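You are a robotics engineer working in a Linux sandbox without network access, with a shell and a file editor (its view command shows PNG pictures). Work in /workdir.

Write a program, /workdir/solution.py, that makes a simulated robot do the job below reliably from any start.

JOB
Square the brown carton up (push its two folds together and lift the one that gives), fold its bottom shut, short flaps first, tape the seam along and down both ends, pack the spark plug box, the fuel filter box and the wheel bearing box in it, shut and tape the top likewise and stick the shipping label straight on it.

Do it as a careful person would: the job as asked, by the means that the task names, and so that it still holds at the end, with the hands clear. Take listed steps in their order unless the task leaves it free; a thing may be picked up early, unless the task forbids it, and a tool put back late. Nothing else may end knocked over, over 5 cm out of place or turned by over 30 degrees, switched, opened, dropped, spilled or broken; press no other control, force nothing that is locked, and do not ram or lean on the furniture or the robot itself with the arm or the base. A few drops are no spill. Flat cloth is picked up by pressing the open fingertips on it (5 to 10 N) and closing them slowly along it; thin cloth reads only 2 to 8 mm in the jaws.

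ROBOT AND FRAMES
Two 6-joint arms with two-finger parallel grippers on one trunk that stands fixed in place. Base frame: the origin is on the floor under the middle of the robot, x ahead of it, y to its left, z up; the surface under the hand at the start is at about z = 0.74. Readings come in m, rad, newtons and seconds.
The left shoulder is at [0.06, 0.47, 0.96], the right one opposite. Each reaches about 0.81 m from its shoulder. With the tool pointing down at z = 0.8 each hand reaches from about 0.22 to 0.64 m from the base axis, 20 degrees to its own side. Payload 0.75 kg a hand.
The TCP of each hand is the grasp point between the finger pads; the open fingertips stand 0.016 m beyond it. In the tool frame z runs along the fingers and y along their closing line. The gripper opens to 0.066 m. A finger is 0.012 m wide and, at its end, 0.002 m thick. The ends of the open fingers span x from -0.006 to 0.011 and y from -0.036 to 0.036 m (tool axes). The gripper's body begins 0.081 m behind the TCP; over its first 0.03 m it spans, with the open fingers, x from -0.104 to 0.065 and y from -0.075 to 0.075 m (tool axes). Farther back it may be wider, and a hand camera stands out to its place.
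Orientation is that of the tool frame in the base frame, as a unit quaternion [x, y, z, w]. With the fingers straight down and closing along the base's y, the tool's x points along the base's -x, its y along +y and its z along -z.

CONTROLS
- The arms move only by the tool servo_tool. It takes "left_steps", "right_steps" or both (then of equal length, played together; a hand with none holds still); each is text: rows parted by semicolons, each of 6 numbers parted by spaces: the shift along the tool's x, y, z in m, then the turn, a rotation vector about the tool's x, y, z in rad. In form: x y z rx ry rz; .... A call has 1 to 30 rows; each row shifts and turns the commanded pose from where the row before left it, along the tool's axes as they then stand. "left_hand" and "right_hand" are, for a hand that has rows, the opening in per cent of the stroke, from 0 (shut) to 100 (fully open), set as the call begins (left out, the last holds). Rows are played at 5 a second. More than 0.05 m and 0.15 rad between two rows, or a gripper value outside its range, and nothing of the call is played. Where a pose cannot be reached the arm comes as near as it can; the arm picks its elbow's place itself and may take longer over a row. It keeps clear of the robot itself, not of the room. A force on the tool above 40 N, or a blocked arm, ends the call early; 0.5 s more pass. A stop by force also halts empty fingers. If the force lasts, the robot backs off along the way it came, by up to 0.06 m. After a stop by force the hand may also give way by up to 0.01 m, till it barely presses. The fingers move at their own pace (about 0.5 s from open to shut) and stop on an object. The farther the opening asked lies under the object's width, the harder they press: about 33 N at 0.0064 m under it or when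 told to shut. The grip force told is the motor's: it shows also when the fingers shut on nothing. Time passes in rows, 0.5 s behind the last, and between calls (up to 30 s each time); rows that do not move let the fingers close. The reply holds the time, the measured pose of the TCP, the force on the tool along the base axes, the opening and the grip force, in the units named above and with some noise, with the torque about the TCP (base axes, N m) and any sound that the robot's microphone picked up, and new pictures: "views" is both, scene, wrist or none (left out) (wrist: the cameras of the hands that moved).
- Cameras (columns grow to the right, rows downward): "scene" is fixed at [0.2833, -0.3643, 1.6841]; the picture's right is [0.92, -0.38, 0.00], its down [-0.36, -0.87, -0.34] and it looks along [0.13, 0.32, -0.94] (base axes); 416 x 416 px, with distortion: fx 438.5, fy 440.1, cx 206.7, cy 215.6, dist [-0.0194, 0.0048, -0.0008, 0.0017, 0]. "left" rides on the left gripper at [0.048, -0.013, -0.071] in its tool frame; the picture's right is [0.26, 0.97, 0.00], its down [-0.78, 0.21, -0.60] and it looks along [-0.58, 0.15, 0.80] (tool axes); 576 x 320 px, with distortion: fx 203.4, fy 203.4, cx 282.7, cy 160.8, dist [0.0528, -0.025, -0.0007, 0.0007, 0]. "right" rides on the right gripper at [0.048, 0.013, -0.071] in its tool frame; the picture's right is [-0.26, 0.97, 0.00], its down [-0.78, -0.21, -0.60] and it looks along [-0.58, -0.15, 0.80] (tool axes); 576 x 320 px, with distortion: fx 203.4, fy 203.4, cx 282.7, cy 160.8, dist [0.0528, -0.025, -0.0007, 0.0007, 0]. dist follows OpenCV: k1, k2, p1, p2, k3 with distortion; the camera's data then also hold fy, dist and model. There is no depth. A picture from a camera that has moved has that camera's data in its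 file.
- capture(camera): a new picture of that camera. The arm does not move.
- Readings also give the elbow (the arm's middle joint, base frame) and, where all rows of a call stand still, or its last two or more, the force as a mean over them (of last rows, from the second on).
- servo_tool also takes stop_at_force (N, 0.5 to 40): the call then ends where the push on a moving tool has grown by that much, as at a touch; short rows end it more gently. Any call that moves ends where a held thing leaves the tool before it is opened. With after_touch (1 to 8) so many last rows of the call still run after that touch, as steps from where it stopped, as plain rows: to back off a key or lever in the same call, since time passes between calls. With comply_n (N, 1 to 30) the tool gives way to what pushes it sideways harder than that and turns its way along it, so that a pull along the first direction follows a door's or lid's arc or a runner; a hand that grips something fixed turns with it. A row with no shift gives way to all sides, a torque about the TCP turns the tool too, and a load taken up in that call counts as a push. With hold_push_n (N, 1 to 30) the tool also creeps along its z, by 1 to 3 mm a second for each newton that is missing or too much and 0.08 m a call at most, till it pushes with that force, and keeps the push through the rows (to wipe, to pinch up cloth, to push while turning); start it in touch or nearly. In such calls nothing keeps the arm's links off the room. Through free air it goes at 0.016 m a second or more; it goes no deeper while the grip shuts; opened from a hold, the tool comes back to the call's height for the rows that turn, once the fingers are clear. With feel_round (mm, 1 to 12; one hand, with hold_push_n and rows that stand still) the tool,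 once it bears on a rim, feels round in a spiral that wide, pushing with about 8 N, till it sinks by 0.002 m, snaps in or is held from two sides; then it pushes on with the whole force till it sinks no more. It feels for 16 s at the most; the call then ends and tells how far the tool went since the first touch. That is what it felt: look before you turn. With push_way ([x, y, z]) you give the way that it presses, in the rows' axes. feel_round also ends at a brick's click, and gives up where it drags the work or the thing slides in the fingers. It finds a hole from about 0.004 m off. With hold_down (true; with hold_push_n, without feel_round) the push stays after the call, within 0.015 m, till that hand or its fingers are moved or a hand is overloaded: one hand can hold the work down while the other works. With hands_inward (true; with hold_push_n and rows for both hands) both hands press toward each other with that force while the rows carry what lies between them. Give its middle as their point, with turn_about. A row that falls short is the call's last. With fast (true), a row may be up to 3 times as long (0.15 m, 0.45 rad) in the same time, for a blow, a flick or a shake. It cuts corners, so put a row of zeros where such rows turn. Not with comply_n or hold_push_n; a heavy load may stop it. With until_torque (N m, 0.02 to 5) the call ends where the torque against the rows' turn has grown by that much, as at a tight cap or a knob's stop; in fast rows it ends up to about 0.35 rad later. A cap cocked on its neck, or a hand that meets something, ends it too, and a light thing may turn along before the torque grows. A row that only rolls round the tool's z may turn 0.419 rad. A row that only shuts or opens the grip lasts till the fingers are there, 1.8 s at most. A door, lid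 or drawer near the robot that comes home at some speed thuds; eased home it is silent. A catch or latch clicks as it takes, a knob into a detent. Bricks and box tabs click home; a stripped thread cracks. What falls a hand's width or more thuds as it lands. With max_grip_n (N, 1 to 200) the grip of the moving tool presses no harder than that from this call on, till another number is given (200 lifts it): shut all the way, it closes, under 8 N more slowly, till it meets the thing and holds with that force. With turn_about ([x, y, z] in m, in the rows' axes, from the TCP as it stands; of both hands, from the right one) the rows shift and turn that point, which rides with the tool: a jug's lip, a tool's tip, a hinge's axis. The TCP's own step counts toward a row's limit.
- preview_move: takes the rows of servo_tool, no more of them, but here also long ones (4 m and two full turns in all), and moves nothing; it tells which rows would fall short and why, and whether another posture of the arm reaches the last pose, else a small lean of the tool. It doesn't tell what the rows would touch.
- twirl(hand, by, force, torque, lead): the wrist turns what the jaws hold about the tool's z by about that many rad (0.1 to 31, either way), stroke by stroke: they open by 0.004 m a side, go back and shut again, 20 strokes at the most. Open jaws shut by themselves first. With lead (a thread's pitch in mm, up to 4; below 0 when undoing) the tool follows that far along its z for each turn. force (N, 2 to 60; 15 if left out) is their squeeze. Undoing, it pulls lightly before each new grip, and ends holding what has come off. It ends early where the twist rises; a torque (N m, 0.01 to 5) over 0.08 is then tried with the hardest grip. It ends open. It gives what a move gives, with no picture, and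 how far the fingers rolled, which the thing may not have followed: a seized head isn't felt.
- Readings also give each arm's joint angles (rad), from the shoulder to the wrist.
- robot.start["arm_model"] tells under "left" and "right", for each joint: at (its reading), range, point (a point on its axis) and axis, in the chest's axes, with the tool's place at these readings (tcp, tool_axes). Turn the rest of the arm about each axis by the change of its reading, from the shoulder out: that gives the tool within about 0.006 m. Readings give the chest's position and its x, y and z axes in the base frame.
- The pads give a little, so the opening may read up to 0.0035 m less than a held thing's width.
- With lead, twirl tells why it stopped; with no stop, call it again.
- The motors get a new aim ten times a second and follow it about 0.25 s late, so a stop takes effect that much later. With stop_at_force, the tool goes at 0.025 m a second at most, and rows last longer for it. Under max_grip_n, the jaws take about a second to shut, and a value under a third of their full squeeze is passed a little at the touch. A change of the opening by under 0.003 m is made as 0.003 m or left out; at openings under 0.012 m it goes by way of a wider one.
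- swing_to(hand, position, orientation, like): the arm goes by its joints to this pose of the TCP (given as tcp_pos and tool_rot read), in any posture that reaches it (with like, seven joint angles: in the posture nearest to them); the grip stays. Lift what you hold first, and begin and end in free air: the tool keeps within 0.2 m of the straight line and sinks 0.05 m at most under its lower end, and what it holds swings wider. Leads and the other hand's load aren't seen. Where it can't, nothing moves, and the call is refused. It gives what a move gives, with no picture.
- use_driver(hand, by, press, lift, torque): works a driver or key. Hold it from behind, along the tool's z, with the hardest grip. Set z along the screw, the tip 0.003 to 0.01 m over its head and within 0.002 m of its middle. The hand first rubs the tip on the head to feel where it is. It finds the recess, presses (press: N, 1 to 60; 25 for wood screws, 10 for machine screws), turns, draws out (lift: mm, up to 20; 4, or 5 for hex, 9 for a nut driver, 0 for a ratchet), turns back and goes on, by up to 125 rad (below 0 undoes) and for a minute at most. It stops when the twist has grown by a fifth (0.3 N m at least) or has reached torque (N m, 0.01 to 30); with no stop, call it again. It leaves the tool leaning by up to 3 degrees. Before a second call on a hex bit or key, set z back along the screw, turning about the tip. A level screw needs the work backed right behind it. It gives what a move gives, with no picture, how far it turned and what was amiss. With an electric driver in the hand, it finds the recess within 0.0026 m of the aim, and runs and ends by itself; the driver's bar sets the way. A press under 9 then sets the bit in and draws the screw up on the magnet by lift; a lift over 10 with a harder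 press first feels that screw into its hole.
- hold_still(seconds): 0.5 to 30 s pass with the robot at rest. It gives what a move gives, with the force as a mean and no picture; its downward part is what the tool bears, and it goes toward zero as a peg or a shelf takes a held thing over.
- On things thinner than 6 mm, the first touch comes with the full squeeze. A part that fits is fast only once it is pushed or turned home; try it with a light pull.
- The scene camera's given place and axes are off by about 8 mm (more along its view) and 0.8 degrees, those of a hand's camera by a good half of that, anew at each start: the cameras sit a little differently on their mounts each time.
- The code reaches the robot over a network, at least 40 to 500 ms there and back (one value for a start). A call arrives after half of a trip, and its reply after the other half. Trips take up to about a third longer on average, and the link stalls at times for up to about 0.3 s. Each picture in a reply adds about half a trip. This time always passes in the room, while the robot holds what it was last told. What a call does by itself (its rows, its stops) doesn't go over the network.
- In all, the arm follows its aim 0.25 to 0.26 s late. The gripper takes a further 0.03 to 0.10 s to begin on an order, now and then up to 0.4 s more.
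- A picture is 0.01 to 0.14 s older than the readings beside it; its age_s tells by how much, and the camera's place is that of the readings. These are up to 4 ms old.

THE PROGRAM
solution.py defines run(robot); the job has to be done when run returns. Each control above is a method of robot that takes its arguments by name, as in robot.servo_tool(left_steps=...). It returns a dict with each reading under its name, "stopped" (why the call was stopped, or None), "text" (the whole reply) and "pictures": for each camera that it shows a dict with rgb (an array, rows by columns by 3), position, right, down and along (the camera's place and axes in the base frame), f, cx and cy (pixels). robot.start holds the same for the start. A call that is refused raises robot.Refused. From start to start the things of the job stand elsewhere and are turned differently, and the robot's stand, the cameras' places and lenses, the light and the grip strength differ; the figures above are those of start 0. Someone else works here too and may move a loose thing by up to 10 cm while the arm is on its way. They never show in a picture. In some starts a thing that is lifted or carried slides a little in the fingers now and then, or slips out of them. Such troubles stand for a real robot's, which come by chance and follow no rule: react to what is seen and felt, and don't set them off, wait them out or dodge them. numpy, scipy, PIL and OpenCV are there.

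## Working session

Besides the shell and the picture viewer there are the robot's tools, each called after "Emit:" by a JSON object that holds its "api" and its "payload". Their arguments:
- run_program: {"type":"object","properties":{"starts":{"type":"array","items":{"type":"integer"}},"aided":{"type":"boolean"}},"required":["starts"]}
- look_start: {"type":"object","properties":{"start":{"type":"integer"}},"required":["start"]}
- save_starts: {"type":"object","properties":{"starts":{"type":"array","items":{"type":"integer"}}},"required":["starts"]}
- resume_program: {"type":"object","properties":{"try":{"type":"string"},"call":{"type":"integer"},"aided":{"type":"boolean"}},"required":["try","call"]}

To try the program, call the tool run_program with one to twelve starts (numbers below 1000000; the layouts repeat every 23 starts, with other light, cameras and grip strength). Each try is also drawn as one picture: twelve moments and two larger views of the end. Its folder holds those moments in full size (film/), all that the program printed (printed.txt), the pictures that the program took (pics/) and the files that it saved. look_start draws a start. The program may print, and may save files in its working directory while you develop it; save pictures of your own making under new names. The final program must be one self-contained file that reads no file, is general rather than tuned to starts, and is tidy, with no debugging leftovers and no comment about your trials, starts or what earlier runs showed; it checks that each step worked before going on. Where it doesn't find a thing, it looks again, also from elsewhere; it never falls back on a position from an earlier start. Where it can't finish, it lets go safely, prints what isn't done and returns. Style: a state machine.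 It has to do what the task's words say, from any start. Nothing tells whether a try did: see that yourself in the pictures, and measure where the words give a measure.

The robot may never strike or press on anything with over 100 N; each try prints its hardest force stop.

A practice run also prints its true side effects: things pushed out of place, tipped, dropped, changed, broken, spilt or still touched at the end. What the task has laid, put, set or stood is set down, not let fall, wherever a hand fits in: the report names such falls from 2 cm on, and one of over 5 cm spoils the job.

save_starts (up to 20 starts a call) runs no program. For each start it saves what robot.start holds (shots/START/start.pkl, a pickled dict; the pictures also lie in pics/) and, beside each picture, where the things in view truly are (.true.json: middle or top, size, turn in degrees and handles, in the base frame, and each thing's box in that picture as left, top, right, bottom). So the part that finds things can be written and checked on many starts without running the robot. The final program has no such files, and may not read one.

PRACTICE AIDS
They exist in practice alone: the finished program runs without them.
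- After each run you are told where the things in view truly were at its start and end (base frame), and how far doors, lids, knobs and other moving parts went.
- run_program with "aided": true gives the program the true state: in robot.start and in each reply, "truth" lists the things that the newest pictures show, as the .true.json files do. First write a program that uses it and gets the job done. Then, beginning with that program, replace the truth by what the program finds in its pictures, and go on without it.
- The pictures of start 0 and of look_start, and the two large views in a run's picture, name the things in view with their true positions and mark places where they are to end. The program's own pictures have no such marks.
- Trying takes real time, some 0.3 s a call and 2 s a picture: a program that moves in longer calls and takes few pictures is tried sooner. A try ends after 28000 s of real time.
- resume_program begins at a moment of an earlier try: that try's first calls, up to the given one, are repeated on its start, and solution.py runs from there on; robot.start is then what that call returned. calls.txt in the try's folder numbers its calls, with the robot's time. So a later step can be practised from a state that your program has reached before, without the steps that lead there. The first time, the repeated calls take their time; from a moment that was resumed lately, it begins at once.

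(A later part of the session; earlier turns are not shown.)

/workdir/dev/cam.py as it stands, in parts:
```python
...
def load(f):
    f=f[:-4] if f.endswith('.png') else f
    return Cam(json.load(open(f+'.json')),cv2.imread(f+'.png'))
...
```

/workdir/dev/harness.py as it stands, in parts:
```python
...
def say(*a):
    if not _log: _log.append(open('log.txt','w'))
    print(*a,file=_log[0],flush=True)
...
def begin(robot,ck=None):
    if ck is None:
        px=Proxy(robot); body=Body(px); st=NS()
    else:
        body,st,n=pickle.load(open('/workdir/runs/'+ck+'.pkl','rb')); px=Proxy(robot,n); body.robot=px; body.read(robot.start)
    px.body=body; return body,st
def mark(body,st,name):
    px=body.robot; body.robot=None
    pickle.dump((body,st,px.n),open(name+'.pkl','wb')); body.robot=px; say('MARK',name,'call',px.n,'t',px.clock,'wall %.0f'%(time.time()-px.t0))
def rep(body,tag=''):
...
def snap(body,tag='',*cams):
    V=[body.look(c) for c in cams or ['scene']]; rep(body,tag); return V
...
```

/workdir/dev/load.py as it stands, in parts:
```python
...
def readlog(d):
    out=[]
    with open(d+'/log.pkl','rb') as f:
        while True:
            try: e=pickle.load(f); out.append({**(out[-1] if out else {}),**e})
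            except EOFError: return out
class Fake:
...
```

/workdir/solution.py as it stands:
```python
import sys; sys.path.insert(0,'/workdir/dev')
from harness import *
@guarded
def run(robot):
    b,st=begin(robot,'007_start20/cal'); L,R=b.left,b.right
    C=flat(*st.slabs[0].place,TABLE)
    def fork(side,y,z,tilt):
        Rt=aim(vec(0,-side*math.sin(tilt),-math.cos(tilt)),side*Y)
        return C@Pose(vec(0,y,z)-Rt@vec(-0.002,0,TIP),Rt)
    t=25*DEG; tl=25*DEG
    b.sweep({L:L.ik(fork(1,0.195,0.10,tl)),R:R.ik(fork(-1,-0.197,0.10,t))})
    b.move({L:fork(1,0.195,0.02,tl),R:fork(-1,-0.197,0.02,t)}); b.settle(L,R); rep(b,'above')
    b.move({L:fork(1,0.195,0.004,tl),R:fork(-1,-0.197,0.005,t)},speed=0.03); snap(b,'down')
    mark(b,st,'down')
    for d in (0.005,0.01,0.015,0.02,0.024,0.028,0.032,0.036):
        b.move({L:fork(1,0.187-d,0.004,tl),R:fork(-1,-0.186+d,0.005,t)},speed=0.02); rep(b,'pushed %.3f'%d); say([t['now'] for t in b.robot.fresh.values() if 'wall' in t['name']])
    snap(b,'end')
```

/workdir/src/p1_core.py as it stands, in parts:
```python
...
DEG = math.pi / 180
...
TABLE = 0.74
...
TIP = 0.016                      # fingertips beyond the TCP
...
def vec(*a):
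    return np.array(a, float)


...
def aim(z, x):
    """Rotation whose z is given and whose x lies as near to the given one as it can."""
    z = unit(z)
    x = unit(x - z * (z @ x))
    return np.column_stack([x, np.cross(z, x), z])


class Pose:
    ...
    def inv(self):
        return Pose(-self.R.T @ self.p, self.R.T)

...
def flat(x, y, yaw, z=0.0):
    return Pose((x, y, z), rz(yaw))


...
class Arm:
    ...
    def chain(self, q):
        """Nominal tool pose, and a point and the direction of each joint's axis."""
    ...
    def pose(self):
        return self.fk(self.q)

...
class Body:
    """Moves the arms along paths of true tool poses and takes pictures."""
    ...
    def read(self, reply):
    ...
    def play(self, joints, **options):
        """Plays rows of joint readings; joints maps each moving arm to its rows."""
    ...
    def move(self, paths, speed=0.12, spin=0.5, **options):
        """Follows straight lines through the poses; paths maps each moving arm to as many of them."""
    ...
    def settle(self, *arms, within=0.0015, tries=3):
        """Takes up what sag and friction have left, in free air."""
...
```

```bash
cd /workdir && cat src/p1_core.py && cat dev/harness.py dev/load.py dev/use.sh
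```

```text
import math

import cv2
import numpy as np
from scipy import ndimage
from scipy.optimize import least_squares
from scipy.spatial.transform import Rotation

DEG = math.pi / 180
X, Y, Z = np.eye(3)
DOWN = np.diag([-1.0, 1.0, -1.0])
TABLE = 0.74
BOARD_TOP = TABLE + 0.006
TIP = 0.016                      # fingertips beyond the TCP
STROKE = 0.066


class Trouble(Exception):
    """A step did not work out."""


# ---------------------------------------------------------------- geometry

def vec(*a):
    return np.array(a, float)


def unit(v):
    v = np.asarray(v, float)
    return v / np.linalg.norm(v)


def wrap(a, period=2 * math.pi):
    return (a + period / 2) % period - period / 2


def turn(v):
    """Rotation matrix of a rotation vector."""
    return cv2.Rodrigues(np.asarray(v, float).copy())[0]


def rotvec(R):
    return Rotation.from_matrix(R).as_rotvec()


def rx(a):
    c, s = math.cos(a), math.sin(a)
    return np.array([[1, 0, 0], [0, c, -s], [0, s, c]])


def ry(a):
    c, s = math.cos(a), math.sin(a)
    return np.array([[c, 0, s], [0, 1, 0], [-s, 0, c]])


def rz(a):
    c, s = math.cos(a), math.sin(a)
    return np.array([[c, -s, 0], [s, c, 0], [0, 0, 1]])


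def aim(z, x):
    """Rotation whose z is given and whose x lies as near to the given one as it can."""
    z = unit(z)
    x = unit(x - z * (z @ x))
    return np.column_stack([x, np.cross(z, x), z])


class Pose:
    def __init__(self, p=(0, 0, 0), R=None):
        self.p = np.array(p, float)
        self.R = np.eye(3) if R is None else np.array(R, float)

    def __matmul__(self, other):
        if isinstance(other, Pose):
            return Pose(self.p + self.R @ other.p, self.R @ other.R)
        return np.asarray(other, float) @ self.R.T + self.p

    def inv(self):
        return Pose(-self.R.T @ self.p, self.R.T)

    def shifted(self, d):
        return Pose(self.p + d, self.R)

    def back(self, d):
        return self.shifted(-d * self.R[:, 2])

    def toward(self, other, t):
        return Pose(self.p + t * (other.p - self.p), self.R @ turn(t * rotvec(self.R.T @ other.R)))

    def gap(self, other):
        return np.linalg.norm(other.p - self.p), np.linalg.norm(rotvec(self.R.T @ other.R))

    @property
    def yaw(self):
        return math.atan2(self.R[1, 0], self.R[0, 0])


def nudge(v):
    return Pose(v[:3], turn(v[3:6]))


def flat(x, y, yaw, z=0.0):
    return Pose((x, y, z), rz(yaw))


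def tip_at(p, R):
    """Pose of the TCP that puts the middle of the fingertips at p."""
    return Pose(p, R).back(TIP)


# ---------------------------------------------------------------- arms

class Arm:
    """Kinematics of one arm, with the errors that the survey finds in its readings."""

    LIMITS = np.array([[-3.054, 3.054], [-1.815, 1.2217], [0.2, 3.106],
                       [-3.054, 3.054], [0.12, 2.199], [-3.054, 3.054]])
    UPPER, FORE, HAND = vec(0.0596, 0, 0.3), 0.3, 0.1998

    def __init__(self, name):
        self.name = name
        self.side = 1 if name == "left" else -1
        self.shoulder = vec(0.06, 0.47 * self.side, 0.96)
        self.errors = np.zeros(18)        # joint zeros, place of the base, seat of the camera
        self.q = self.goal = self.sent = None
        self.width = STROKE
        self.drift = np.zeros(6)          # what the model of sag and friction misses
        self.slack = np.zeros(6)          # side of its friction that each joint rests on
        self.anchored = False

    def chain(self, q):
        """Nominal tool pose, and a point and the direction of each joint's axis."""
        s = -self.side
        R0 = rz(s * q[0])
        R1 = R0 @ ry(q[1])
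        R2 = R1 @ ry(q[2])
        R3 = R2 @ rz(s * q[3])
        R4 = R3 @ ry(q[4])
        elbow = self.shoulder + R1 @ self.UPPER
        wrist = elbow + R2[:, 2] * self.FORE
        tool = Pose(wrist + R4[:, 2] * self.HAND, R4 @ rz(s * q[5]))
        points = np.array([self.shoulder, self.shoulder, elbow, wrist, wrist, wrist])
        axes = np.array([s * Z, R0[:, 1], R0[:, 1], s * R2[:, 2], R3[:, 1], s * R4[:, 2]])
        return tool, points, axes

    def base(self, errors):
        R = turn(errors[9:12])
        return Pose(self.shoulder + errors[6:9] - R @ self.shoulder, R)

    def fk(self, q, errors=None):
        errors = self.errors if errors is None else errors
        return self.base(errors) @ self.chain(q + errors[:6])[0]

    def ik(self, pose):
        """Joint readings that put the tool at the pose, or None."""
        return self.solve(self.base(self.errors).inv() @ pose, self.errors[:6])

    def solve(self, pose, zeros=0.0):
        s = -self.side
        w = pose.p - pose.R[:, 2] * self.HAND - self.shoulder
        upper, crook = np.linalg.norm(self.UPPER), math.atan2(self.UPPER[0], self.UPPER[2])
        c = (w @ w - upper ** 2 - self.FORE ** 2) / (2 * upper * self.FORE)
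        if abs(c) > 1:
            return None
        bend, swing = math.acos(c), math.atan2(w[1], w[0])
        lean = (math.atan2(math.hypot(w[0], w[1]), w[2]) - crook
                - math.atan2(self.FORE * math.sin(bend), upper + self.FORE * c))
        M = (rz(swing) @ ry(lean + bend + crook)).T @ pose.R
        return vec(s * swing, lean, bend + crook, s * math.atan2(M[1, 2], M[0, 2]),
                   math.acos(min(1.0, max(-1.0, M[2, 2]))), s * math.atan2(M[2, 1], -M[2, 0])) - zeros

    def room(self, pose):
        """Angle left before the nearest joint stop; below 0 if the pose is out of reach."""
        q = self.ik(pose)
        if q is None:
            return -1.0
        return float(np.minimum(q - self.LIMITS[:, 0], self.LIMITS[:, 1] - q).min())

    def give(self, q):
        """Sag and friction band of each joint, in rad."""
        tool, points, axes = self.chain(q)
        elbow, wrist = points[2], points[3]
        load = np.zeros(6)
        for mass, centre, borne in ((0.8, 0.3 * self.shoulder + 0.7 * elbow, 2),
                                    (0.73, 0.38 * elbow + 0.62 * wrist, 3),
                                    (0.72, wrist + tool.R @ vec(-0.01, 0, 0.069), 6)):
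            moments = np.cross(centre - points[:borne], -9.81 * mass * Z)
            load[:borne] += (moments * axes[:borne]).sum(1)
        sag = vec(0, 0.205, 0.103, 0.8, 0.7, 0) * load
        band = vec(0.18, 0.68 + 0.07 * abs(load[1]), 0.5, 0.17, 0.3, 0.27)
        return sag * DEG, band * DEG

    def command(self, q):
        """Nominal pose to ask for, so that the joints come to rest at q."""
        self.slack = np.clip(self.slack + (q - self.goal) / (0.25 * DEG), -1, 1)
        self.goal = q
        sag, band = self.give(q)
        return self.chain(q - sag + band * self.slack + self.drift)[0]

    @property
    def pose(self):
        return self.fk(self.q)

    @property
    def target(self):
        return self.fk(self.goal)


# ---------------------------------------------------------------- cameras

class View:
    """One picture with the pose of its camera."""

    def __init__(self, picture, arm=None):
        self.rgb = np.asarray(picture["rgb"])
        self.focal = vec(picture["f"], picture.get("fy", picture["f"]))
        self.centre = vec(picture["cx"], picture["cy"])
        self.dist = np.asarray(picture.get("dist", np.zeros(5)), float)
        u, _, v = np.linalg.svd(np.column_stack([picture[k] for k in ("right", "down", "along")]))
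        self.told = self.pose = Pose(picture["position"], u @ v)
        self.arm = arm
        if arm is not None:
            self.q, self.width = arm.q.copy(), arm.width
            self.seat = arm.chain(self.q)[0].inv() @ self.told

    def placed(self, errors):
        if self.arm is None:
            return self.told @ nudge(errors)
        return self.arm.fk(self.q, errors) @ self.seat @ nudge(errors[12:])

    def project(self, points):
        """Pixels of the points; those behind or far beside the camera land outside the picture."""
        local = (np.asarray(points, float).reshape(-1, 3) - self.pose.p) @ self.pose.R
        x, y = (local[:, :2] / np.maximum(local[:, 2:], 1e-4)).T
        r2 = np.minimum(x * x + y * y, 3.0)
        k1, k2, p1, p2, k3 = self.dist
        gain = 1 + r2 * (k1 + r2 * (k2 + r2 * k3))
        uv = np.column_stack([x * gain + 2 * p1 * x * y + p2 * (r2 + 2 * x * x),
                              y * gain + 2 * p2 * x * y + p1 * (r2 + 2 * y * y)])
        uv[local[:, 2] < 0.005] = -1e4
        return np.clip(uv * self.focal + self.centre, -1e4, 1e4)

    def sights(self, uv):
        """Unit rays through the pixels, in the camera's frame."""
        K = np.array([[self.focal[0], 0, self.centre[0]], [0, self.focal[1], self.centre[1]], [0, 0, 1]])
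        n = cv2.undistortPoints(np.asarray(uv, float).reshape(-1, 1, 2), K, self.dist).reshape(-1, 2)
        rays = np.column_stack([n, np.ones(len(n))])
        return rays / np.linalg.norm(rays, axis=1, keepdims=True)

    def on_level(self, uv, z):
        rays = self.sights(uv) @ self.pose.R.T
        return self.pose.p + rays * ((z - self.pose.p[2]) / rays[:, 2:])

    def sample(self, image, points, shape):
        uv = self.project(points).reshape(*shape, 2).astype(np.float32)
        return cv2.remap(image, uv[..., 0], uv[..., 1], cv2.INTER_LINEAR)


# ---------------------------------------------------------------- motion

class Body:
    """Moves the arms along paths of true tool poses and takes pictures."""

    ROW = 0.2

    def __init__(self, robot):
        self.robot = robot
        self.left, self.right = Arm("left"), Arm("right")
        self.arms = {"left": self.left, "right": self.right}
        self.scene_errors = np.zeros(6)
        self.read(robot.start)
        for arm in self.arms.values():
            self.reset(arm)

    def read(self, reply):
        for name, arm in self.arms.items():
            if name + "_tcp_pos" not in reply:
                continue
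            arm.width = float(reply[name + "_grip_width"])
            arm.force = np.array(reply[name + "_ft_force"], float)
            q = np.delete(np.array(reply[name + "_joint angles"], float), 2)
            arm.q = q
        return reply

    def call(self, control, **arguments):
        try:
            return self.read(getattr(self.robot, control)(**arguments))
        except self.robot.Refused as refusal:
            raise Trouble(f"{control} was refused: {refusal}")

    @staticmethod
    def reset(arm):
        arm.goal, arm.sent = arm.q.copy(), arm.chain(arm.q)[0]
        arm.drift, arm.slack, arm.anchored = np.zeros(6), np.zeros(6), False

    def look(self, camera):
        picture = self.call("capture", camera=camera)
        picture = picture["pictures"][camera] if "pictures" in picture else picture
        view = View(picture, self.arms.get(camera))
        view.pose = view.placed(self.scene_errors if view.arm is None else view.arm.errors)
        return view

    def swing(self, arm, pose):
        """Goes by the joints, in free air. This also fixes where the commanded pose is."""
        q = arm.ik(pose)
        if q is None:
            raise Trouble(f"the {arm.name} arm cannot reach a pose")
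        arm.goal = arm.q.copy()
        asked = arm.command(q)
        try:
            reply = self.call("swing_to", hand=arm.name, position=asked.p.tolist(),
                              orientation=Rotation.from_matrix(asked.R).as_quat().tolist(),
                              like=np.insert(q, 2, 0.0).tolist())
        except Trouble:
            self.reset(arm)
            raise
        arm.sent, arm.anchored = asked, True
        self.check(reply, [arm])

    def check(self, reply, arms):
        if reply.get("stopped"):
            for arm in arms:
                self.reset(arm)
            raise Trouble(f"the move was stopped: {reply['stopped']}")

    def play(self, joints, **options):
        """Plays rows of joint readings; joints maps each moving arm to its rows."""
        rows = {arm: [] for arm in joints}
        for stations in zip(*joints.values()):
            steps = {}
            for arm, q in zip(joints, stations):
                asked = arm.command(q)
                steps[arm], arm.sent = arm.sent.inv() @ asked, asked
            gaps = np.array([Pose().gap(step) for step in steps.values()])
            parts = max(1, math.ceil((gaps / (0.049, 0.148)).max()))
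            for arm, step in steps.items():
                spin = rotvec(step.R) / parts
                rows[arm] += [np.r_[turn(-i * spin) @ step.p / parts, spin] for i in range(parts)]
        for first in range(0, len(next(iter(rows.values()))), 30):
            texts = {arm.name + "_steps": "; ".join(" ".join(f"{v:.6f}" for v in row) for row in part[first:first + 30])
                     for arm, part in rows.items()}
            self.check(self.call("servo_tool", views="none", **texts, **options), joints)

    def move(self, paths, speed=0.12, spin=0.5, **options):
        """Follows straight lines through the poses; paths maps each moving arm to as many of them."""
        paths = {arm: [path] if isinstance(path, Pose) else list(path) for arm, path in paths.items()}
        joints = {arm: [] for arm in paths}
        last = {arm: arm.target for arm in paths}
        for goals in zip(*paths.values()):
            gaps = [last[arm].gap(goal) for arm, goal in zip(paths, goals)]
            count = max(1, *(math.ceil(max(d / speed, a / spin) / self.ROW - 1e-6) for d, a in gaps))
            for arm, goal in zip(paths, goals):
                for i in range(1, count + 1):
                    pose = last[arm].toward(goal, i / count)
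                    q = arm.ik(pose)
                    if arm.room(pose) < 0 or abs(q - (joints[arm] or [arm.goal])[-1]).max() > 1.0:
                        raise Trouble(f"the {arm.name} arm cannot follow a path near {pose.p.round(3)}")
                    joints[arm].append(q)
                last[arm] = goal
        self.play(joints, **options)

    def sweep(self, goals, speed=0.2, spin=0.65):
        """Goes straight through joint space; goals maps each moving arm to its joint readings."""
        shares = np.linspace(0, 1, 21)
        count = 1
        for arm, q in goals.items():
            poses = [arm.fk(arm.goal + t * (q - arm.goal)) for t in shares]
            far, turned = np.max([a.gap(b) for a, b in zip(poses, poses[1:])], axis=0) * 20
            count = max(count, math.ceil(max(far / speed, turned / spin, abs(q - arm.goal).max() / 1.2) / self.ROW))
        self.play({arm: list(np.linspace(arm.goal, q, count + 1)[1:]) for arm, q in goals.items()})

    def settle(self, *arms, within=0.0015, tries=3):
        """Takes up what sag and friction have left, in free air."""
        for _ in range(tries):
            off = [arm for arm in arms if arm.pose.gap(arm.target)[0] > within]
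            if not off:
                return
            for arm in off:
                miss = arm.goal - arm.q
                far = abs(miss) > 0.12 * DEG
                onward = far & (np.sign(miss) * arm.slack > 0.5)
                arm.drift += np.where(onward, miss, 0.0)
                arm.slack = np.where(far, np.sign(miss), arm.slack)
            self.play({arm: [arm.goal] for arm in off})

    def grip(self, arm, width, force=200):
        """Sets the opening and waits for the fingers."""
        self.play({arm: [arm.goal] * 3}, max_grip_n=force,
                  **{arm.name + "_hand": float(np.clip(100 * width / STROKE, 0, 100))})
from load import *
import traceback
class Proxy:
    def __init__(s,robot,n=0):
        s._r=robot; s.start=robot.start; s.Refused=robot.Refused; s.n=n; s.truth={}; s.t0=time.time(); s.clock=0; s.body=None; s.take(robot.start,'start',{})
    def take(s,r,name,kw):
        s.fresh={t['name']:t for t in r.get('truth') or []}; s.truth.update(s.fresh); s.clock=r.get('clock',s.clock); s.last=r
        e={k:v for k,v in r.items() if k!='pictures'}; e.update(call=name,kw=kw,n=s.n,wall=time.time()-s.t0,pics={})
        if s.body: e['arms']={h:dict(goal=a.goal.copy(),errors=a.errors.copy()) for h,a in s.body.arms.items()}; e['scene_errors']=s.body.scene_errors
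        for c,p in (r.get('pictures') or {}).items():
            e['pics'][c]={k:v for k,v in p.items() if k!='rgb'}; fn='p%04d_%s.png'%(s.n,c); e['pics'][c]['file']=fn
            cv2.imwrite(fn,p['rgb'][...,::-1])
        with open('log.pkl','ab') as f: pickle.dump(e,f)
        for line in r.get('text','').split('\n'):
            if not line.startswith(('clock','left','right','chest','pictures','truth','taken')) and line.strip(): say('  #%d %s'%(s.n,line[:200]))
        return r
    def __getattr__(s,name):
        def f(**kw):
            r=getattr(s._r,name)(**kw); s.n+=1; return s.take(r,name,kw)
        return f
_log=[]
def say(*a):
    if not _log: _log.append(open('log.txt','w'))
    print(*a,file=_log[0],flush=True)
class NS: pass
def begin(robot,ck=None):
    if ck is None:
        px=Proxy(robot); body=Body(px); st=NS()
    else:
        body,st,n=pickle.load(open('/workdir/runs/'+ck+'.pkl','rb')); px=Proxy(robot,n); body.robot=px; body.read(robot.start)
    px.body=body; return body,st
def mark(body,st,name):
    px=body.robot; body.robot=None
    pickle.dump((body,st,px.n),open(name+'.pkl','wb')); body.robot=px; say('MARK',name,'call',px.n,'t',px.clock,'wall %.0f'%(time.time()-px.t0))
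def rep(body,tag=''):
    px=body.robot; out=[]
    for a in body.arms.values():
        out.append('%s e%s F%s w%.0f'%(a.name[0],np.round((a.pose.p-a.target.p)*1000).astype(int).tolist(),np.round(a.force).astype(int).tolist(),a.width*1000))
    T=px.fresh; c=''
    for n,t in sorted(T.items()):
        if 'now' in t: w=n.split(); c+=' %s%s:%.0f'%(w[2][0].upper(),w[3][0],t['now'])
    if 'brown carton' in T: t=T['brown carton']; c+=' C%s y%.0f t%s'%(t['centre'],t['yaw'],t['tilt'])
    say('%d %s'%(px.n,tag),*out,'|',c)
def snap(body,tag='',*cams):
    V=[body.look(c) for c in cams or ['scene']]; rep(body,tag); return V
def guarded(f):
    def run(robot):
        try: f(robot)
        except Exception: say(traceback.format_exc()[-900:])
    return run
import glob,pickle,json,time,os,sys
for _f in sorted(glob.glob('/workdir/src/p*.py')): exec(compile(open(_f).read(),_f,'exec'))
np.set_printoptions(precision=4,suppress=True,linewidth=170)
def readlog(d):
    out=[]
    with open(d+'/log.pkl','rb') as f:
        while True:
            try: e=pickle.load(f); out.append({**(out[-1] if out else {}),**e})
            except EOFError: return out
class Fake:
    class Refused(Exception): pass
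    def __init__(s,start): s.start=start
def logviews(d,body=None):
    L=readlog(d); body=body or Body(Fake(L[0])); V=[]
    for e in L:
        body.read(e)
        if 'arms' in e:
            for h,a in e['arms'].items(): body.arms[h].errors=a['errors']
            body.scene_errors=e['scene_errors']
        for c,p in e['pics'].items():
            v=View({**p,'rgb':cv2.imread(d+'/'+p['file'])[...,::-1].copy()},body.arms.get(c)); v.file=p['file']; v.e=e
            v.pose=v.placed(body.scene_errors if v.arm is None else v.arm.errors); V.append(v)
    return body,V
#!/bin/bash
printf "import sys; sys.path.insert(0,'/workdir/dev')\n" > /workdir/solution.py; cat /workdir/dev/$1.py >> /workdir/solution.py; date
```

```bash
cd /workdir && cat src/p2_survey.py
```

```text
# ---------------------------------------------------------------- colours and edges

def ratios(view):
    """Brightness, and log ratios of red to green and green to blue, for each pixel."""
    if not hasattr(view, "ratios"):
        r, g, b = np.moveaxis(cv2.GaussianBlur(view.rgb.astype(np.float32), (0, 0), 1.0) + 4, 2, 0)
        view.ratios = g - 4, np.log(r / g), np.log(g / b)
    return view.ratios


def table_mask(view):
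    light, rg, gb = ratios(view)
    return (rg < -0.07) & (gb > -0.1) & (gb < 0.35) & (light > 35)


def tan_mask(view):
    light, rg, gb = ratios(view)
    return (rg > 0.07) & (rg < 0.45) & (gb > 0.15) & (gb < 0.8) & (light > 45)


def pick(image, uv):
    return ndimage.map_coordinates(image, [uv[:, 1], uv[:, 0]], order=1, output=np.float32)


def ridge_points(image, least):
    """Sub-pixel places where the image rises most steeply, and the way it rises there."""
    gx, gy = (cv2.GaussianBlur(cv2.Sobel(image, cv2.CV_32F, i, 1 - i) / 8, (0, 0), 0.7) for i in (1, 0))
    slope = np.hypot(gx, gy)
    v, u = np.nonzero(slope > least)
    uv, peak = np.column_stack([u, v]).astype(float), slope[v, u]
    way = np.column_stack([gx[v, u], gy[v, u]]) / peak[:, None]
    before, after = pick(slope, uv - way), pick(slope, uv + way)
    keep = (peak > before) & (peak >= after)
    uv += way * (0.5 * (before - after) / np.minimum(before - 2 * peak + after, -1e-9))[:, None]
    return uv[keep], way[keep]


def tan_edges(view):
    """Rays to the border between card or wood and the table, and its inward normals."""
    r, g, _ = np.moveaxis(cv2.GaussianBlur(view.rgb.astype(np.float32), (0, 0), 1.0), 2, 0)
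    uv, way = ridge_points((r - g) / cv2.GaussianBlur(r + g + 8, (0, 0), 3), 0.018)
    keep = ((pick(tan_mask(view).astype(np.float32), uv + 3.5 * way) > 0.9)
            & (pick(table_mask(view).astype(np.float32), uv - 3.5 * way) > 0.9))
    if not keep.any():
        return np.zeros((0, 3)), np.zeros((0, 2))
    return view.sights(uv[keep][::3]), way[keep][::3]


# ---------------------------------------------------------------- survey

class Slab:
    """A flat tan thing on the table: the flat carton or a board.

    Each stretch of its outline is given as: outward normal, from and to along the side, and the
    distance out and height of its upper and of its lower edge.
    """

    def __init__(self, size, stretches, near, reach, yaws):
        self.size, self.near, self.reach, self.yaws = size, near, reach, yaws
        self.normals = np.array([s[0] for s in stretches])
        self.figures = np.array([s[1:] for s in stretches])
        self.place = None

    def sides(self, place, eye):
        """Both ends and the outward normal of each stretch, as seen from the eye."""
        frame = flat(*place, TABLE)
        eye = frame.inv() @ eye
        first, last, out1, z1, out2, z2 = self.figures.T
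        out = self.normals @ eye
        upper = (out1 - out) / (eye[2] - z1) > (out2 - out) / (eye[2] - z2)
        middle = self.normals * np.where(upper, out1, out2)[:, None] + np.where(upper, z1, z2)[:, None] * Z
        along = abs(self.normals[:, [1, 0, 2]])
        return (frame @ (middle + along * first[:, None]), frame @ (middle + along * last[:, None]),
                self.normals @ frame.R.T)


def board(size, near):
    a, b = size[0] / 2, size[1] / 2
    stretches = [(n, -along, along, out, 0.006, out, 0.0005) for n, out, along in
                 ((X, a, b), (-X, a, b), (Y, b, a), (-Y, b, a))]
    return Slab(size, stretches, near, 0.16, (-90, 90))


def flat_carton():
    stretches = [(Y, -0.045, 0.045, 0.185, 0.006, 0.185, 0.0005), (-Y, -0.045, 0.045, 0.185, 0.012, 0.185, 0.005)]
    for n in (X, -X):
        flap = sorted(n[0] * vec(0.055, 0.12))
        stretches += [(n, 0.04, 0.18, 0.1225, 0.009, 0.1258, 0.002), (n, -0.03, 0.03, 0.1258, 0.012, 0.1258, 0.0005),
                      (n, -0.18, -0.04, 0.1258, 0.012, 0.1225, 0.003),
                      (Y, *flap, 0.182, 0.006, 0.182, 0.0005), (-Y, *flap, 0.182, 0.012, 0.182, 0.005)]
    return Slab((0.252, 0.366), stretches, (0.45, 0.02), 0.16, (-45, 46))


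class Plan:
    """A level grid of points over the table."""

    def __init__(self, low, high, step):
        self.step = step
        self.xs, self.ys = (np.arange(a, b, step) for a, b in zip(low, high))
        self.x, self.y = np.meshgrid(self.xs, self.ys, indexing="ij")

    def warp(self, view, image, z):
        points = np.stack([self.x, self.y, np.full_like(self.x, z)], -1)
        return view.sample(image.astype(np.float32), points, self.x.shape)

    def box_kernel(self, size, yaw, rim):
        """Masks of a turned rectangle and of a rim round it."""
        n = int((math.hypot(*size) / 2 + rim) / self.step) + 1
        x, y = np.meshgrid(*[np.arange(-n, n + 1) * self.step] * 2, indexing="ij")
        c, s = math.cos(yaw), math.sin(yaw)
        out = np.maximum(abs(c * x + s * y) - size[0] / 2, abs(c * y - s * x) - size[1] / 2)
        return (out <= 0).astype(np.float32), ((out > 0) & (out < rim)).astype(np.float32), out

    def best(self, score, allowed):
        i = np.unravel_index(np.argmax(np.where(allowed, score, -np.inf)), score.shape)
        return score[i], self.x[i], self.y[i]


def correlate(image, kernel):
    return cv2.filter2D(image, -1, kernel, borderType=cv2.BORDER_CONSTANT)


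def guess_slabs(views, slabs):
    """Rough places of the slabs, from a plan of tan and table votes."""
    plan = Plan((0.1, -0.7), (0.9, 0.7), 0.005)
    tan = sum(plan.warp(v, tan_mask(v), BOARD_TOP) for v in views)
    table = sum(plan.warp(v, table_mask(v), BOARD_TOP) for v in views)
    bare, wood = table / (tan + table + 0.5), tan / (tan + table + 0.5)
    for slab in slabs:
        allowed = np.hypot(plan.x - slab.near[0], plan.y - slab.near[1]) < slab.reach
        found = []
        for yaw in np.arange(*slab.yaws, 3) * DEG:
            inside, rim, out = plan.box_kernel(slab.size, yaw, 0.02)
            border = inside * (out > -0.02)
            score = (correlate(bare, rim / rim.sum() - inside / inside.sum() - border / border.sum())
                     + correlate(wood, border / border.sum()))
            found.append((*plan.best(score, allowed), yaw))
        score, *slab.place = max(found)
        if score < 0.5:
            raise Trouble("the flat carton and the two boards were not all seen")
        local = flat(*slab.place).inv() @ np.stack([plan.x, plan.y, 0 * plan.x], -1)
        taken = (abs(local[..., :2]) < vec(*slab.size) / 2).all(-1)
        bare[taken], wood[taken] = 0.5, 0.0


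def outlines(slabs, places, eye):
    return [np.vstack(part) for part in zip(*(s.sides(p, eye) for s, p in zip(slabs, places)))]


def side_planes(start, end, eye):
    normals = np.cross(start - eye, end - eye)
    return normals / np.linalg.norm(normals, axis=1, keepdims=True)


def match_sides(pose, rays, inward, sides, gate):
    """For each edge ray the side that it belongs to, or -1."""
    start, end, outward = sides
    planes = side_planes(start, end, pose.p)
    planes *= -np.sign((planes * outward).sum(1))[:, None]
    rays = rays @ pose.R.T
    hits = pose.p + rays * ((BOARD_TOP - pose.p[2]) / np.minimum(rays[:, 2:], -1e-3))
    along = ((hits[:, None] - start) * (end - start)).sum(2) / ((end - start) ** 2).sum(1)
    facing = (planes @ pose.R)[:, :2]
    facing /= np.linalg.norm(facing, axis=1, keepdims=True)
    miss = abs(rays @ planes.T)
    miss[(abs(along - 0.5) > 0.5 + 0.3 * gate / np.linalg.norm(end - start, axis=1))
         | (inward @ facing.T < 0.9)] = np.inf
    return np.where(miss.min(1) < gate, miss.argmin(1), -1)


def calibrate(body, views, slabs):
    """Fits the errors of both arms and all cameras, and the slabs' places, to the edges in the views."""
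    arm_spread = np.r_[0.02, 0.01, 0.012, 0.05, 0.04, 0.025, [0.005] * 3, 0.006, 0.01, 0.002, [0.005] * 3, [0.006] * 3]
    spread = np.r_[arm_spread, arm_spread, 0.005, 0.005, 0.012, [0.009] * 3, [1.0] * 3 * len(slabs)]
    spans = {body.left: slice(0, 18), body.right: slice(18, 36), None: slice(36, 42)}
    prior = np.r_[np.zeros(42), np.ravel([s.place for s in slabs])]
    edges = [tan_edges(v) for v in views]

    def misses(x, view, rays, which):
        pose = view.placed(x[spans[view.arm]])
        start, end, _ = outlines(slabs, x[42:].reshape(-1, 3), view.told.p)
        return ((rays @ pose.R.T) * side_planes(start, end, pose.p)[which]).sum(1) * view.focal[0]

    x = prior.copy()
    for gate in (30, 24, 18, 13, 9, 6, 4, 3, 2.5, 2.5):
        H, g = np.diag(spread ** -2), (x - prior) / spread ** 2
        shares = []
        for view, (rays, inward) in zip(views, edges):
            view.pose = view.placed(x[spans[view.arm]])
            sides = outlines(slabs, x[42:].reshape(-1, 3), view.pose.p)
            which = match_sides(view.pose, rays, inward, sides, gate / view.focal[0])
            shares.append(((which >= 0).sum(), len(which)))
            rays, which = rays[which >= 0], which[which >= 0]
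            r = misses(x, view, rays, which)
            columns = np.r_[np.arange(42)[spans[view.arm]], 42:len(x)]
            J = np.column_stack([misses(x + 1e-5 * np.eye(len(x))[c], view, rays, which) - r for c in columns]) / 1e-5
            weight = 0.15 / (1 + (3 * r / gate) ** 2) / (gate / 2.5) ** 2
            H[np.ix_(columns, columns)] += J.T @ (J * weight[:, None])
            g[columns] += J.T @ (weight * r)
        x -= np.linalg.solve(H, g)
    for arm in body.arms.values():
        arm.errors = x[spans[arm]].copy()
    body.scene_errors = x[36:42].copy()
    for view in views:
        view.pose = view.placed(x[spans[view.arm]])
    for slab, place in zip(slabs, x[42:].reshape(-1, 3)):
        slab.place = place
    return np.array(shares)


def make_slabs():
    return [flat_carton(), board((0.35, 0.16), (0.48, 0.35)), board((0.35, 0.22), (0.45, -0.32))]


REST = vec(-0.25, -0.55, 2.1, 0.0, 1.45, -0.25)
SURVEY = np.array([[-0.1, -0.62, 2.72, 0.88, 0.62, -2.67], [0.47, 0.66, 1.12, -0.36, 1.72, -2.66],
                   [0.8, 0.15, 1.86, -0.09, 1.02, -2.01], [1.45, -0.12, 2.28, -1.48, 1.39, -1.31],
                   [0.53, 0.13, 2.0, -0.58, 0.57, -0.91], [0.7, -0.14, 2.55, 1.94, 0.48, -0.6],
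                   [0.56, 0.3, 1.58, 0.39, 1.71, -0.1], [0.95, -0.11, 2.12, 0.13, 0.63, 0.89],
                   [0.18, 0.18, 1.89, 1.17, 1.17, 1.93], [0.54, 0.56, 1.17, 0.04, 1.48, 2.02]])


def survey(body):
    """Looks at the table from many sides, calibrates, and returns the slabs and the views."""
    arms = (body.left, body.right)
    for arm in arms:
        body.swing(arm, arm.fk(REST))
    views = [body.look("scene")]
    for q in SURVEY:
        body.sweep({arm: q for arm in arms})
        body.call("hold_still", seconds=0.5)
        views += [body.look(arm.name) for arm in arms]
    body.sweep({arm: REST for arm in arms})
    slabs = make_slabs()
    for _ in range(2):
        guess_slabs(views, slabs)
        shares = calibrate(body, views, slabs)
    return slabs, views, shares
```

```bash
cd /workdir && python3 -c "
import json
T=json.load(open('shots/20/pics/000_scene.true.json'))
T=T if isinstance(T,list) else T.get('things',T)
for t in T: print({k:v for k,v in t.items() if k not in('box',)})
"; ls runs/008_start20 runs/009_start20; cat runs/008_start20/log.txt | cut -c1-200
```

```text
{'name': 'brown carton', 'centre': [0.465, 0.105, 0.742], 'size': [0.22, 0.101, 0.004], 'yaw': -90.0, 'tilt': 0, 'foot_top_z': [0.74, 0.743]}
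{'name': 'spark plug box', 'centre': [0.355, -0.325, 0.759], 'size': [0.088, 0.026, 0.026], 'yaw': -90.0, 'tilt': 0, 'foot_top_z': [0.746, 0.772]}
{'name': 'brown carton inside', 'top': [0.42, 0.105, 0.818], 'size': [0.208, 0.138], 'yaw': -90.0}
{'name': 'fuel filter box', 'centre': [0.43, -0.35, 0.763], 'size': [0.07, 0.036, 0.034], 'yaw': -90.0, 'tilt': 0, 'foot_top_z': [0.746, 0.78]}
{'name': 'wheel bearing box', 'centre': [0.435, -0.24, 0.758], 'size': [0.048, 0.048, 0.024], 'yaw': -90.0, 'tilt': 0, 'foot_top_z': [0.746, 0.77]}
{'name': 'shipping label', 'centre': [0.56, -0.315, 0.821], 'size': [0.076, 0.114, 0.0], 'yaw': -90.0, 'tilt': 0, 'foot_top_z': [0.82, 0.822]}
{'name': 'spares board', 'centre': [0.48, -0.295, 0.743], 'size': [0.22, 0.35, 0.006], 'yaw': -90.0, 'tilt': 0, 'foot_top_z': [0.74, 0.746]}
{'name': 'label feeder', 'centre': [0.586, -0.315, 0.783], 'size': [0.12, 0.118, 0.075], 'yaw': -90.0, 'tilt': 0, 'foot_top_z': [0.746, 0.821]}
{'name': 'brown carton left bottom flap', 'centre': [0.38, 0.14, 0.748], 'handles': [[0.35, 0.116, 0.749]], 'moves': 'turns', 'axis': [0.0, -1.0, 0.03], 'pivot': [0.418, 0.14, 0.748], 'now': 0.0, 'shut_open': [90.0, 0.0]}
{'name': 'brown carton front bottom flap', 'centre': [0.376, 0.105, 0.742], 'handles': [[0.346, 0.141, 0.742]], 'moves': 'turns', 'axis': [0.0, 1.0, 0.0], 'pivot': [0.414, 0.105, 0.742], 'now': 0.0, 'shut_open': [90.0, 0.0]}
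{'name': 'brown carton left wall', 'centre': [0.465, 0.14, 0.748], 'moves': 'turns', 'axis': [-1.0, 0.0, 0.0], 'pivot': [0.465, 0.065, 0.749], 'now': 2.0, 'shut_open': [90.0, 0.0]}
{'name': 'brown carton back bottom flap', 'centre': [0.376, -0.045, 0.751], 'handles': [[0.346, -0.081, 0.751]], 'moves': 'turns', 'axis': [0.0, -1.0, 0.0], 'pivot': [0.414, -0.045, 0.751], 'now': 0.0, 'shut_open': [90.0, 0.0]}
{'name': 'brown carton back wall', 'centre': [0.465, -0.045, 0.751], 'moves': 'turns', 'axis': [-1.0, 0.0, 0.0], 'pivot': [0.465, -0.155, 0.749], 'now': 178.0, 'shut_open': [90.0, 0.0]}
{'name': 'brown carton right bottom flap', 'centre': [0.38, -0.08, 0.744], 'handles': [[0.35, -0.056, 0.744]], 'moves': 'turns', 'axis': [0.0, 1.0, -0.03], 'pivot': [0.418, -0.08, 0.744], 'now': -0.0, 'shut_open': [90.0, 0.0]}
{'name': 'brown carton left top flap', 'centre': [0.55, 0.14, 0.748], 'handles': [[0.58, 0.14, 0.748]], 'moves': 'turns', 'axis': [0.0, 1.0, -0.03], 'pivot': [0.512, 0.14, 0.748], 'now': 0.0, 'shut_open': [90.0, 0.0]}
{'name': 'brown carton front top flap', 'centre': [0.554, 0.105, 0.742], 'handles': [[0.584, 0.105, 0.742]], 'moves': 'turns', 'axis': [0.0, -1.0, 0.0], 'pivot': [0.516, 0.105, 0.742], 'now': 0.0, 'shut_open': [90.0, 0.0]}
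runs/008_start20:
calls.txt
film
film.png
log.pkl
log.txt
p0049_scene.png
p0050_right.png
p0052_scene.png
p0054_scene.png
p0056_scene.png
p0058_scene.png
pics
printed.txt
solution.py

runs/009_start20:
calls.txt
down.pkl
film
film.png
log.pkl
log.txt
p0049_scene.png
pics
printed.txt
solution.py
47 above l e[-1, 0, 0] F[4, 0, 4] w66 r e[-1, 0, -1] F[2, 1, 4] w66 |  Bb:0 Bw:178 Fb:0 Lb:0 Lt:0 Lw:2 Rb:-0 C[0.465, 0.105, 0.742] y-90 t0
50 down l e[-3, 1, -2] F[-7, 3, 6] w66 r e[-2, 0, 0] F[-6, -5, 7] w66 |  Bw:178 Fb:0 Lb:0 Lt:0 Lw:2 Rb:-0 Rt:-0 Rw:2
52 pushed l e[2, 2, 0] F[-8, 5, 4] w66 r e[2, -3, 0] F[-9, -7, 5] w66 |  Bt:0 Bw:178 Lb:0 Lt:0 Lw:2 Rb:-0 Rt:-0 Rw:2
54 arc 10 l e[2, 2, -1] F[-7, 6, 5] w66 r e[2, -4, -2] F[0, -4, -7] w66 |  Bt:0 Bw:178 Lb:0 Lt:0 Lw:2 Rb:-0 Rt:-0 Rw:2
56 arc 30 l e[3, 4, -2] F[-7, 7, 4] w66 r e[5, -9, -2] F[-1, -8, -6] w66 |  Bw:178 Fb:0 Ft:0 Lb:0 Lt:0 Lw:2 Rb:-0 Rt:-0 Rw:2
58 arc 60 l e[8, 12, -2] F[-2, 13, 12] w66 r e[26, -39, 0] F[-12, -37, 8] w66 |  Bw:178 Fb:0 Ft:0 Lb:0 Lt:0 Lw:2 Rb:-0 Rt:-0 Rw:2
  #59 stops so far: 1, the hardest at 40 N
  #59 stopped in row 4 (right hand): the force on the tool passed its limit at 40 N (the readings are from after the stop); the commanded pose is now the measured one
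.py", line 48, in run
    try: f(robot)
         ~^^^^^^^
  File "solution.py", line 19, in run
    b.move({R:[arc(a) for a in np.arange(a0+2,a1+1,2)]},speed=0.05); snap(b,'arc %d'%a1)
    ~~~~~~^^^^^^^^^^^^^^^^^^^^^^^^^^^^^^^^^^^^^^^^^^^^^^^^^^^^^^^^^
  File "/workdir/src/p1_core.py", line 360, in move
    self.play(joints, **options)
    ~~~~~~~~~^^^^^^^^^^^^^^^^^^^
  File "/workdir/src/p1_core.py", line 342, in play
    self.check(self.call("servo_tool", views="none", **texts, **options), joints)
    ~~~~~~~~~~^^^^^^^^^^^^^^^^^^^^^^^^^^^^^^^^^^^^^^^^^^^^^^^^^^^^^^^^^^^^^^^^^^^
  File "/workdir/src/p1_core.py", line 324, in check
    raise Trouble(f"the move was stopped: {reply['stopped']}")
load.Trouble: the move was stopped: stopped in row 4 (right hand): the force on the tool passed its limit at 40 N (the readings are from after the stop); the commanded pose is now the measured one
```

```bash
cd /workdir && cat > /tmp/stiff.py <<'E'
import sys; sys.path.insert(0,'/workdir/dev')
from load import *
for d in ('runs/009_start20','runs/008_start20'):
    L=readlog(d); b=Body(Fake(L[0]))
    for h in ('left','right'):
        a=b.arms[h]
        for i,e in enumerate(L):
            if e['call']!='servo_tool': continue
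            b.read(e); tool,P,A=a.chain(a.q)
            F=np.array(e[h+'_ft_force']); M=np.array(e[h+'_wrist_torque'])
            tau=((np.cross(tool.p-P,F)+M)*A).sum(1)
            g=(L[i+1] if 0 else e)['arms'][h]['goal']
            print(h,e['n'],'tau',tau.round(2),'dq',((a.q-g)/DEG).round(2))
E
python3 /tmp/stiff.py
```

```text
left 46 tau [ 0.73  0.07  2.99 -0.43  2.01 -0.02] dq [-0.06  0.15 -0.3  -0.2   0.04 -0.07]
left 47 tau [-0.84 -2.41 -2.12  0.22 -0.42 -0.03] dq [-0.01 -0.02  0.13  0.36  0.11 -0.66]
left 48 tau [ 0.38 -0.92  1.97 -0.29  1.47 -0.  ] dq [-0.02  0.1   0.27 -0.01  0.13 -0.12]
left 50 tau [-0.93  0.52  3.85 -0.84  1.82  0.01] dq [-0.27  0.22 -0.19 -0.57  0.06  0.44]
left 51 tau [-1.75 -1.13  2.63 -1.02  1.6  -0.16] dq [-0.77  0.04  0.03 -0.58 -0.06 -0.06]
left 52 tau [-3.12 -0.07  5.27 -1.68  2.26 -0.12] dq [-1.38 -0.08  0.15 -0.92 -0.14 -0.46]
left 53 tau [-4.78  0.02  5.33 -2.14  2.12 -0.24] dq [-1.87 -0.1   0.12 -1.42 -0.11 -0.74]
left 54 tau [-5.8  -1.43  6.4  -2.5   2.84 -0.2 ] dq [-2.35 -0.25  0.45 -1.67 -0.09 -0.99]
left 55 tau [-7.61 -1.36  7.15 -3.08  2.96 -0.27] dq [-2.71 -0.35  0.62 -2.02  0.09 -0.96]
left 56 tau [-0.25 -0.93  0.83 -0.1   0.7   0.07] dq [-3.29 -0.45  0.74 -2.54  0.21 -0.7 ]
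right 46 tau [ 0.94  0.17  2.75 -0.26  2.03 -0.02] dq [ 0.01 -0.15  0.07  0.08 -0.12 -0.02]
right 47 tau [-0.37 -2.08 -1.68  0.24 -0.22 -0.  ] dq [ 0.09  0.1  -0.14 -0.42  0.32  0.24]
right 48 tau [-0.18 -1.87  1.33 -0.23  1.45  0.01] dq [ 0.08  0.04 -0.01 -0.2   0.48 -0.06]
right 50 tau [-0.23  0.28  3.32 -0.58  1.92 -0.03] dq [-0.3   0.04  0.17  0.15 -0.23 -0.51]
right 51 tau [-1.49  0.86  4.63 -1.13  2.17 -0.04] dq [-0.84 -0.12  0.32 -0.25 -0.31 -0.68]
right 52 tau [-3.19 -0.4   5.05 -1.51  2.6  -0.05] dq [-1.26 -0.24  0.43 -0.53 -0.18 -0.96]
right 53 tau [-4.7  -0.3   5.68 -1.99  2.74 -0.08] dq [-1.78 -0.31  0.5  -1.03  0.24 -1.01]
right 54 tau [-5.86 -0.88  6.81 -2.39  3.63 -0.06] dq [-2.2  -0.37  0.6  -1.3   0.55 -1.18]
right 55 tau [-6.76 -1.07  7.8  -2.78  4.31 -0.1 ] dq [-2.62 -0.5   0.72 -1.62  0.73 -1.47]
right 56 tau [-0.66 -2.6  -1.57  0.14 -0.17  0.03] dq [-3.03 -0.4   0.56 -2.16  1.14 -1.47]
left 46 tau [ 0.73  0.07  2.99 -0.43  2.01 -0.02] dq [-0.06  0.15 -0.3  -0.2   0.04 -0.07]
left 47 tau [-0.84 -2.41 -2.12  0.22 -0.42 -0.03] dq [-0.01 -0.02  0.13  0.36  0.11 -0.66]
left 48 tau [ 0.38 -0.92  1.97 -0.29  1.47 -0.  ] dq [-0.02  0.1   0.27 -0.01  0.13 -0.12]
left 51 tau [-0.04 -0.08  2.93 -0.53  1.66 -0.03] dq [-0.18  0.13 -0.26 -0.54  0.03  0.4 ]
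left 53 tau [-0.76 -0.35  2.41 -0.58  1.34 -0.04] dq [-0.18  0.24 -0.38 -0.77  0.03  0.4 ]
left 55 tau [-1.33 -0.06  2.74 -0.76  1.23 -0.01] dq [-0.35  0.36 -0.49 -0.94  0.03  0.63]
left 57 tau [-5.47 -3.97  0.04 -0.66  0.02  0.47] dq [-1.56  0.36 -0.49 -0.94 -0.08  1.72]
left 59 tau [-0.26 -1.39  0.84 -0.2   0.5  -0.03] dq [-1.79  0.36 -0.49 -1.06 -0.14  2.  ]
right 46 tau [ 0.94  0.17  2.75 -0.26  2.03 -0.02] dq [ 0.01 -0.15  0.07  0.08 -0.12 -0.02]
right 47 tau [-0.37 -2.08 -1.68  0.24 -0.22 -0.  ] dq [ 0.09  0.1  -0.14 -0.42  0.32  0.24]
right 48 tau [-0.18 -1.87  1.33 -0.23  1.45  0.01] dq [ 0.08  0.04 -0.01 -0.2   0.48 -0.06]
right 51 tau [-0.14  0.03  3.29 -0.5   1.96  0.03] dq [-0.4   0.01  0.09  0.15 -0.16 -0.45]
right 53 tau [-1.49  3.57  2.28 -0.8  -0.12  0.  ] dq [-0.39  0.27 -0.27 -0.62  0.25  0.18]
right 55 tau [-3.17  3.63  3.33 -1.48  0.49 -0.09] dq [-1.03  0.15 -0.01 -0.76  0.32 -0.64]
right 57 tau [-10.99  -1.86   6.05  -4.29   4.74  -0.7 ] dq [-4.25 -0.52  0.38 -2.44  0.94 -2.95]
right 59 tau [-1.17 -0.89 -2.07 -0.14 -1.12 -0.04] dq [-10.15  -8.88  17.4    0.3   -5.07 -12.29]
```

```bash
cd /workdir && python3 - <<'E'
s=open('src/p1_core.py').read()
s=s.replace('''    UPPER, FORE, HAND = vec(0.0596, 0, 0.3), 0.3, 0.1998
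''','''    UPPER, FORE, HAND = vec(0.0596, 0, 0.3), 0.3, 0.1998
    SOFTNESS = vec(0.36, 0.205, 0.15, 0.72, 0.5, 3.0) * DEG        # per N m
    push = np.zeros(3)                                             # force that the fingertips are to exert
''')
s=s.replace('''        sag = vec(0, 0.205, 0.103, 0.8, 0.7, 0) * load
        band = vec(0.18, 0.68 + 0.07 * abs(load[1]), 0.5, 0.17, 0.3, 0.27)
        return sag * DEG, band * DEG
''','''        sag = vec(0, 0.205, 0.103, 0.8, 0.7, 0) * DEG * load
        sag -= self.SOFTNESS * (np.cross(tool @ (TIP * Z) - points, self.push) * axes).sum(1)
        return sag, vec(0.18, 0.68 + 0.07 * abs(load[1]), 0.5, 0.17, 0.3, 0.27) * DEG
''')
s=s.replace('''    def play(self, joints, **options):
        """Plays rows of joint readings; joints maps each moving arm to its rows."""
        rows = {arm: [] for arm in joints}
        for stations in zip(*joints.values()):
            steps = {}
            for arm, q in zip(joints, stations):
''','''    def play(self, joints, push=None, **options):
        """Plays rows of joint readings; joints maps each moving arm to its rows, push to its force at their end."""
        rows = {arm: [] for arm in joints}
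        ramps = {arm: np.linspace(arm.push, force, len(joints[arm]) + 1)[1:] for arm, force in (push or {}).items()}
        for n, stations in enumerate(zip(*joints.values())):
            steps = {}
            for arm, q in zip(joints, stations):
                if arm in ramps:
                    arm.push = ramps[arm][n]
''')
s=s.replace('''        arm.drift, arm.slack, arm.anchored = np.zeros(6), np.zeros(6), False
''','''        arm.drift, arm.slack, arm.push, arm.anchored = np.zeros(6), np.zeros(6), np.zeros(3), False
''')
s=s.replace('''    def grip(self, arm''','''    def press(self, push, rows=4):
        """Changes the force that the fingertips exert where they are."""
        self.play({arm: [arm.goal] * rows for arm in push}, push)

    def grip(self, arm''')
open('src/p1_core.py','w').write(s)
s=open('dev/harness.py').read()
s=s.replace("dict(goal=a.goal.copy(),errors=a.errors.copy())","dict(goal=a.goal.copy(),errors=a.errors.copy(),sent=a.sent.p.copy(),sentR=a.sent.R.copy(),push=a.push.copy())")
open('dev/harness.py','w').write(s)
E
cat > dev/e4.py <<'E'
from harness import *
@guarded
def run(robot):
    b,st=begin(robot,'009_start20/down'); L,R=b.left,b.right
    C=flat(*st.slabs[0].place,TABLE)
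    def fork(side,y,z,tilt):
        Rt=aim(vec(0,-side*math.sin(tilt),-math.cos(tilt)),side*Y)
        return C@Pose(vec(0,y,z)-Rt@vec(-0.002,0,TIP),Rt)
    def tips(): return [np.round((C.inv()@(a.pose@vec(-0.002,0,TIP)))*1000,1).tolist() for a in (L,R)]
    t=30*DEG; tl=21*DEG
    snap(b,'start')
    for hA in (0.007,0.0085,0.010,0.0115):
        hB=0.0045
        b.move({L:fork(1,0.190,hB,tl),R:fork(-1,-0.190,hA,t)},speed=0.03); b.settle(R,within=0.0007); rep(b,'off %.4f'%hA); say(tips())
        b.move({L:fork(1,0.185,hB,tl),R:fork(-1,-0.185,hA,t)},speed=0.02)
        for F in (8,16,24,30):
            b.press({L:-F*C.R[:,1],R:F*C.R[:,1]}); rep(b,'F %d'%F); say(tips())
            w=[t['now'] for t in b.robot.fresh.values() if 'right wall' in t['name']]
            if w and w[0]>3: 
                snap(b,'opened'); mark(b,st,'open'); return
        b.press({L:0*Y,R:0*Y})
    snap(b,'end')
E
dev/use.sh e4
```

```text
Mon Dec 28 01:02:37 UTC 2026
```

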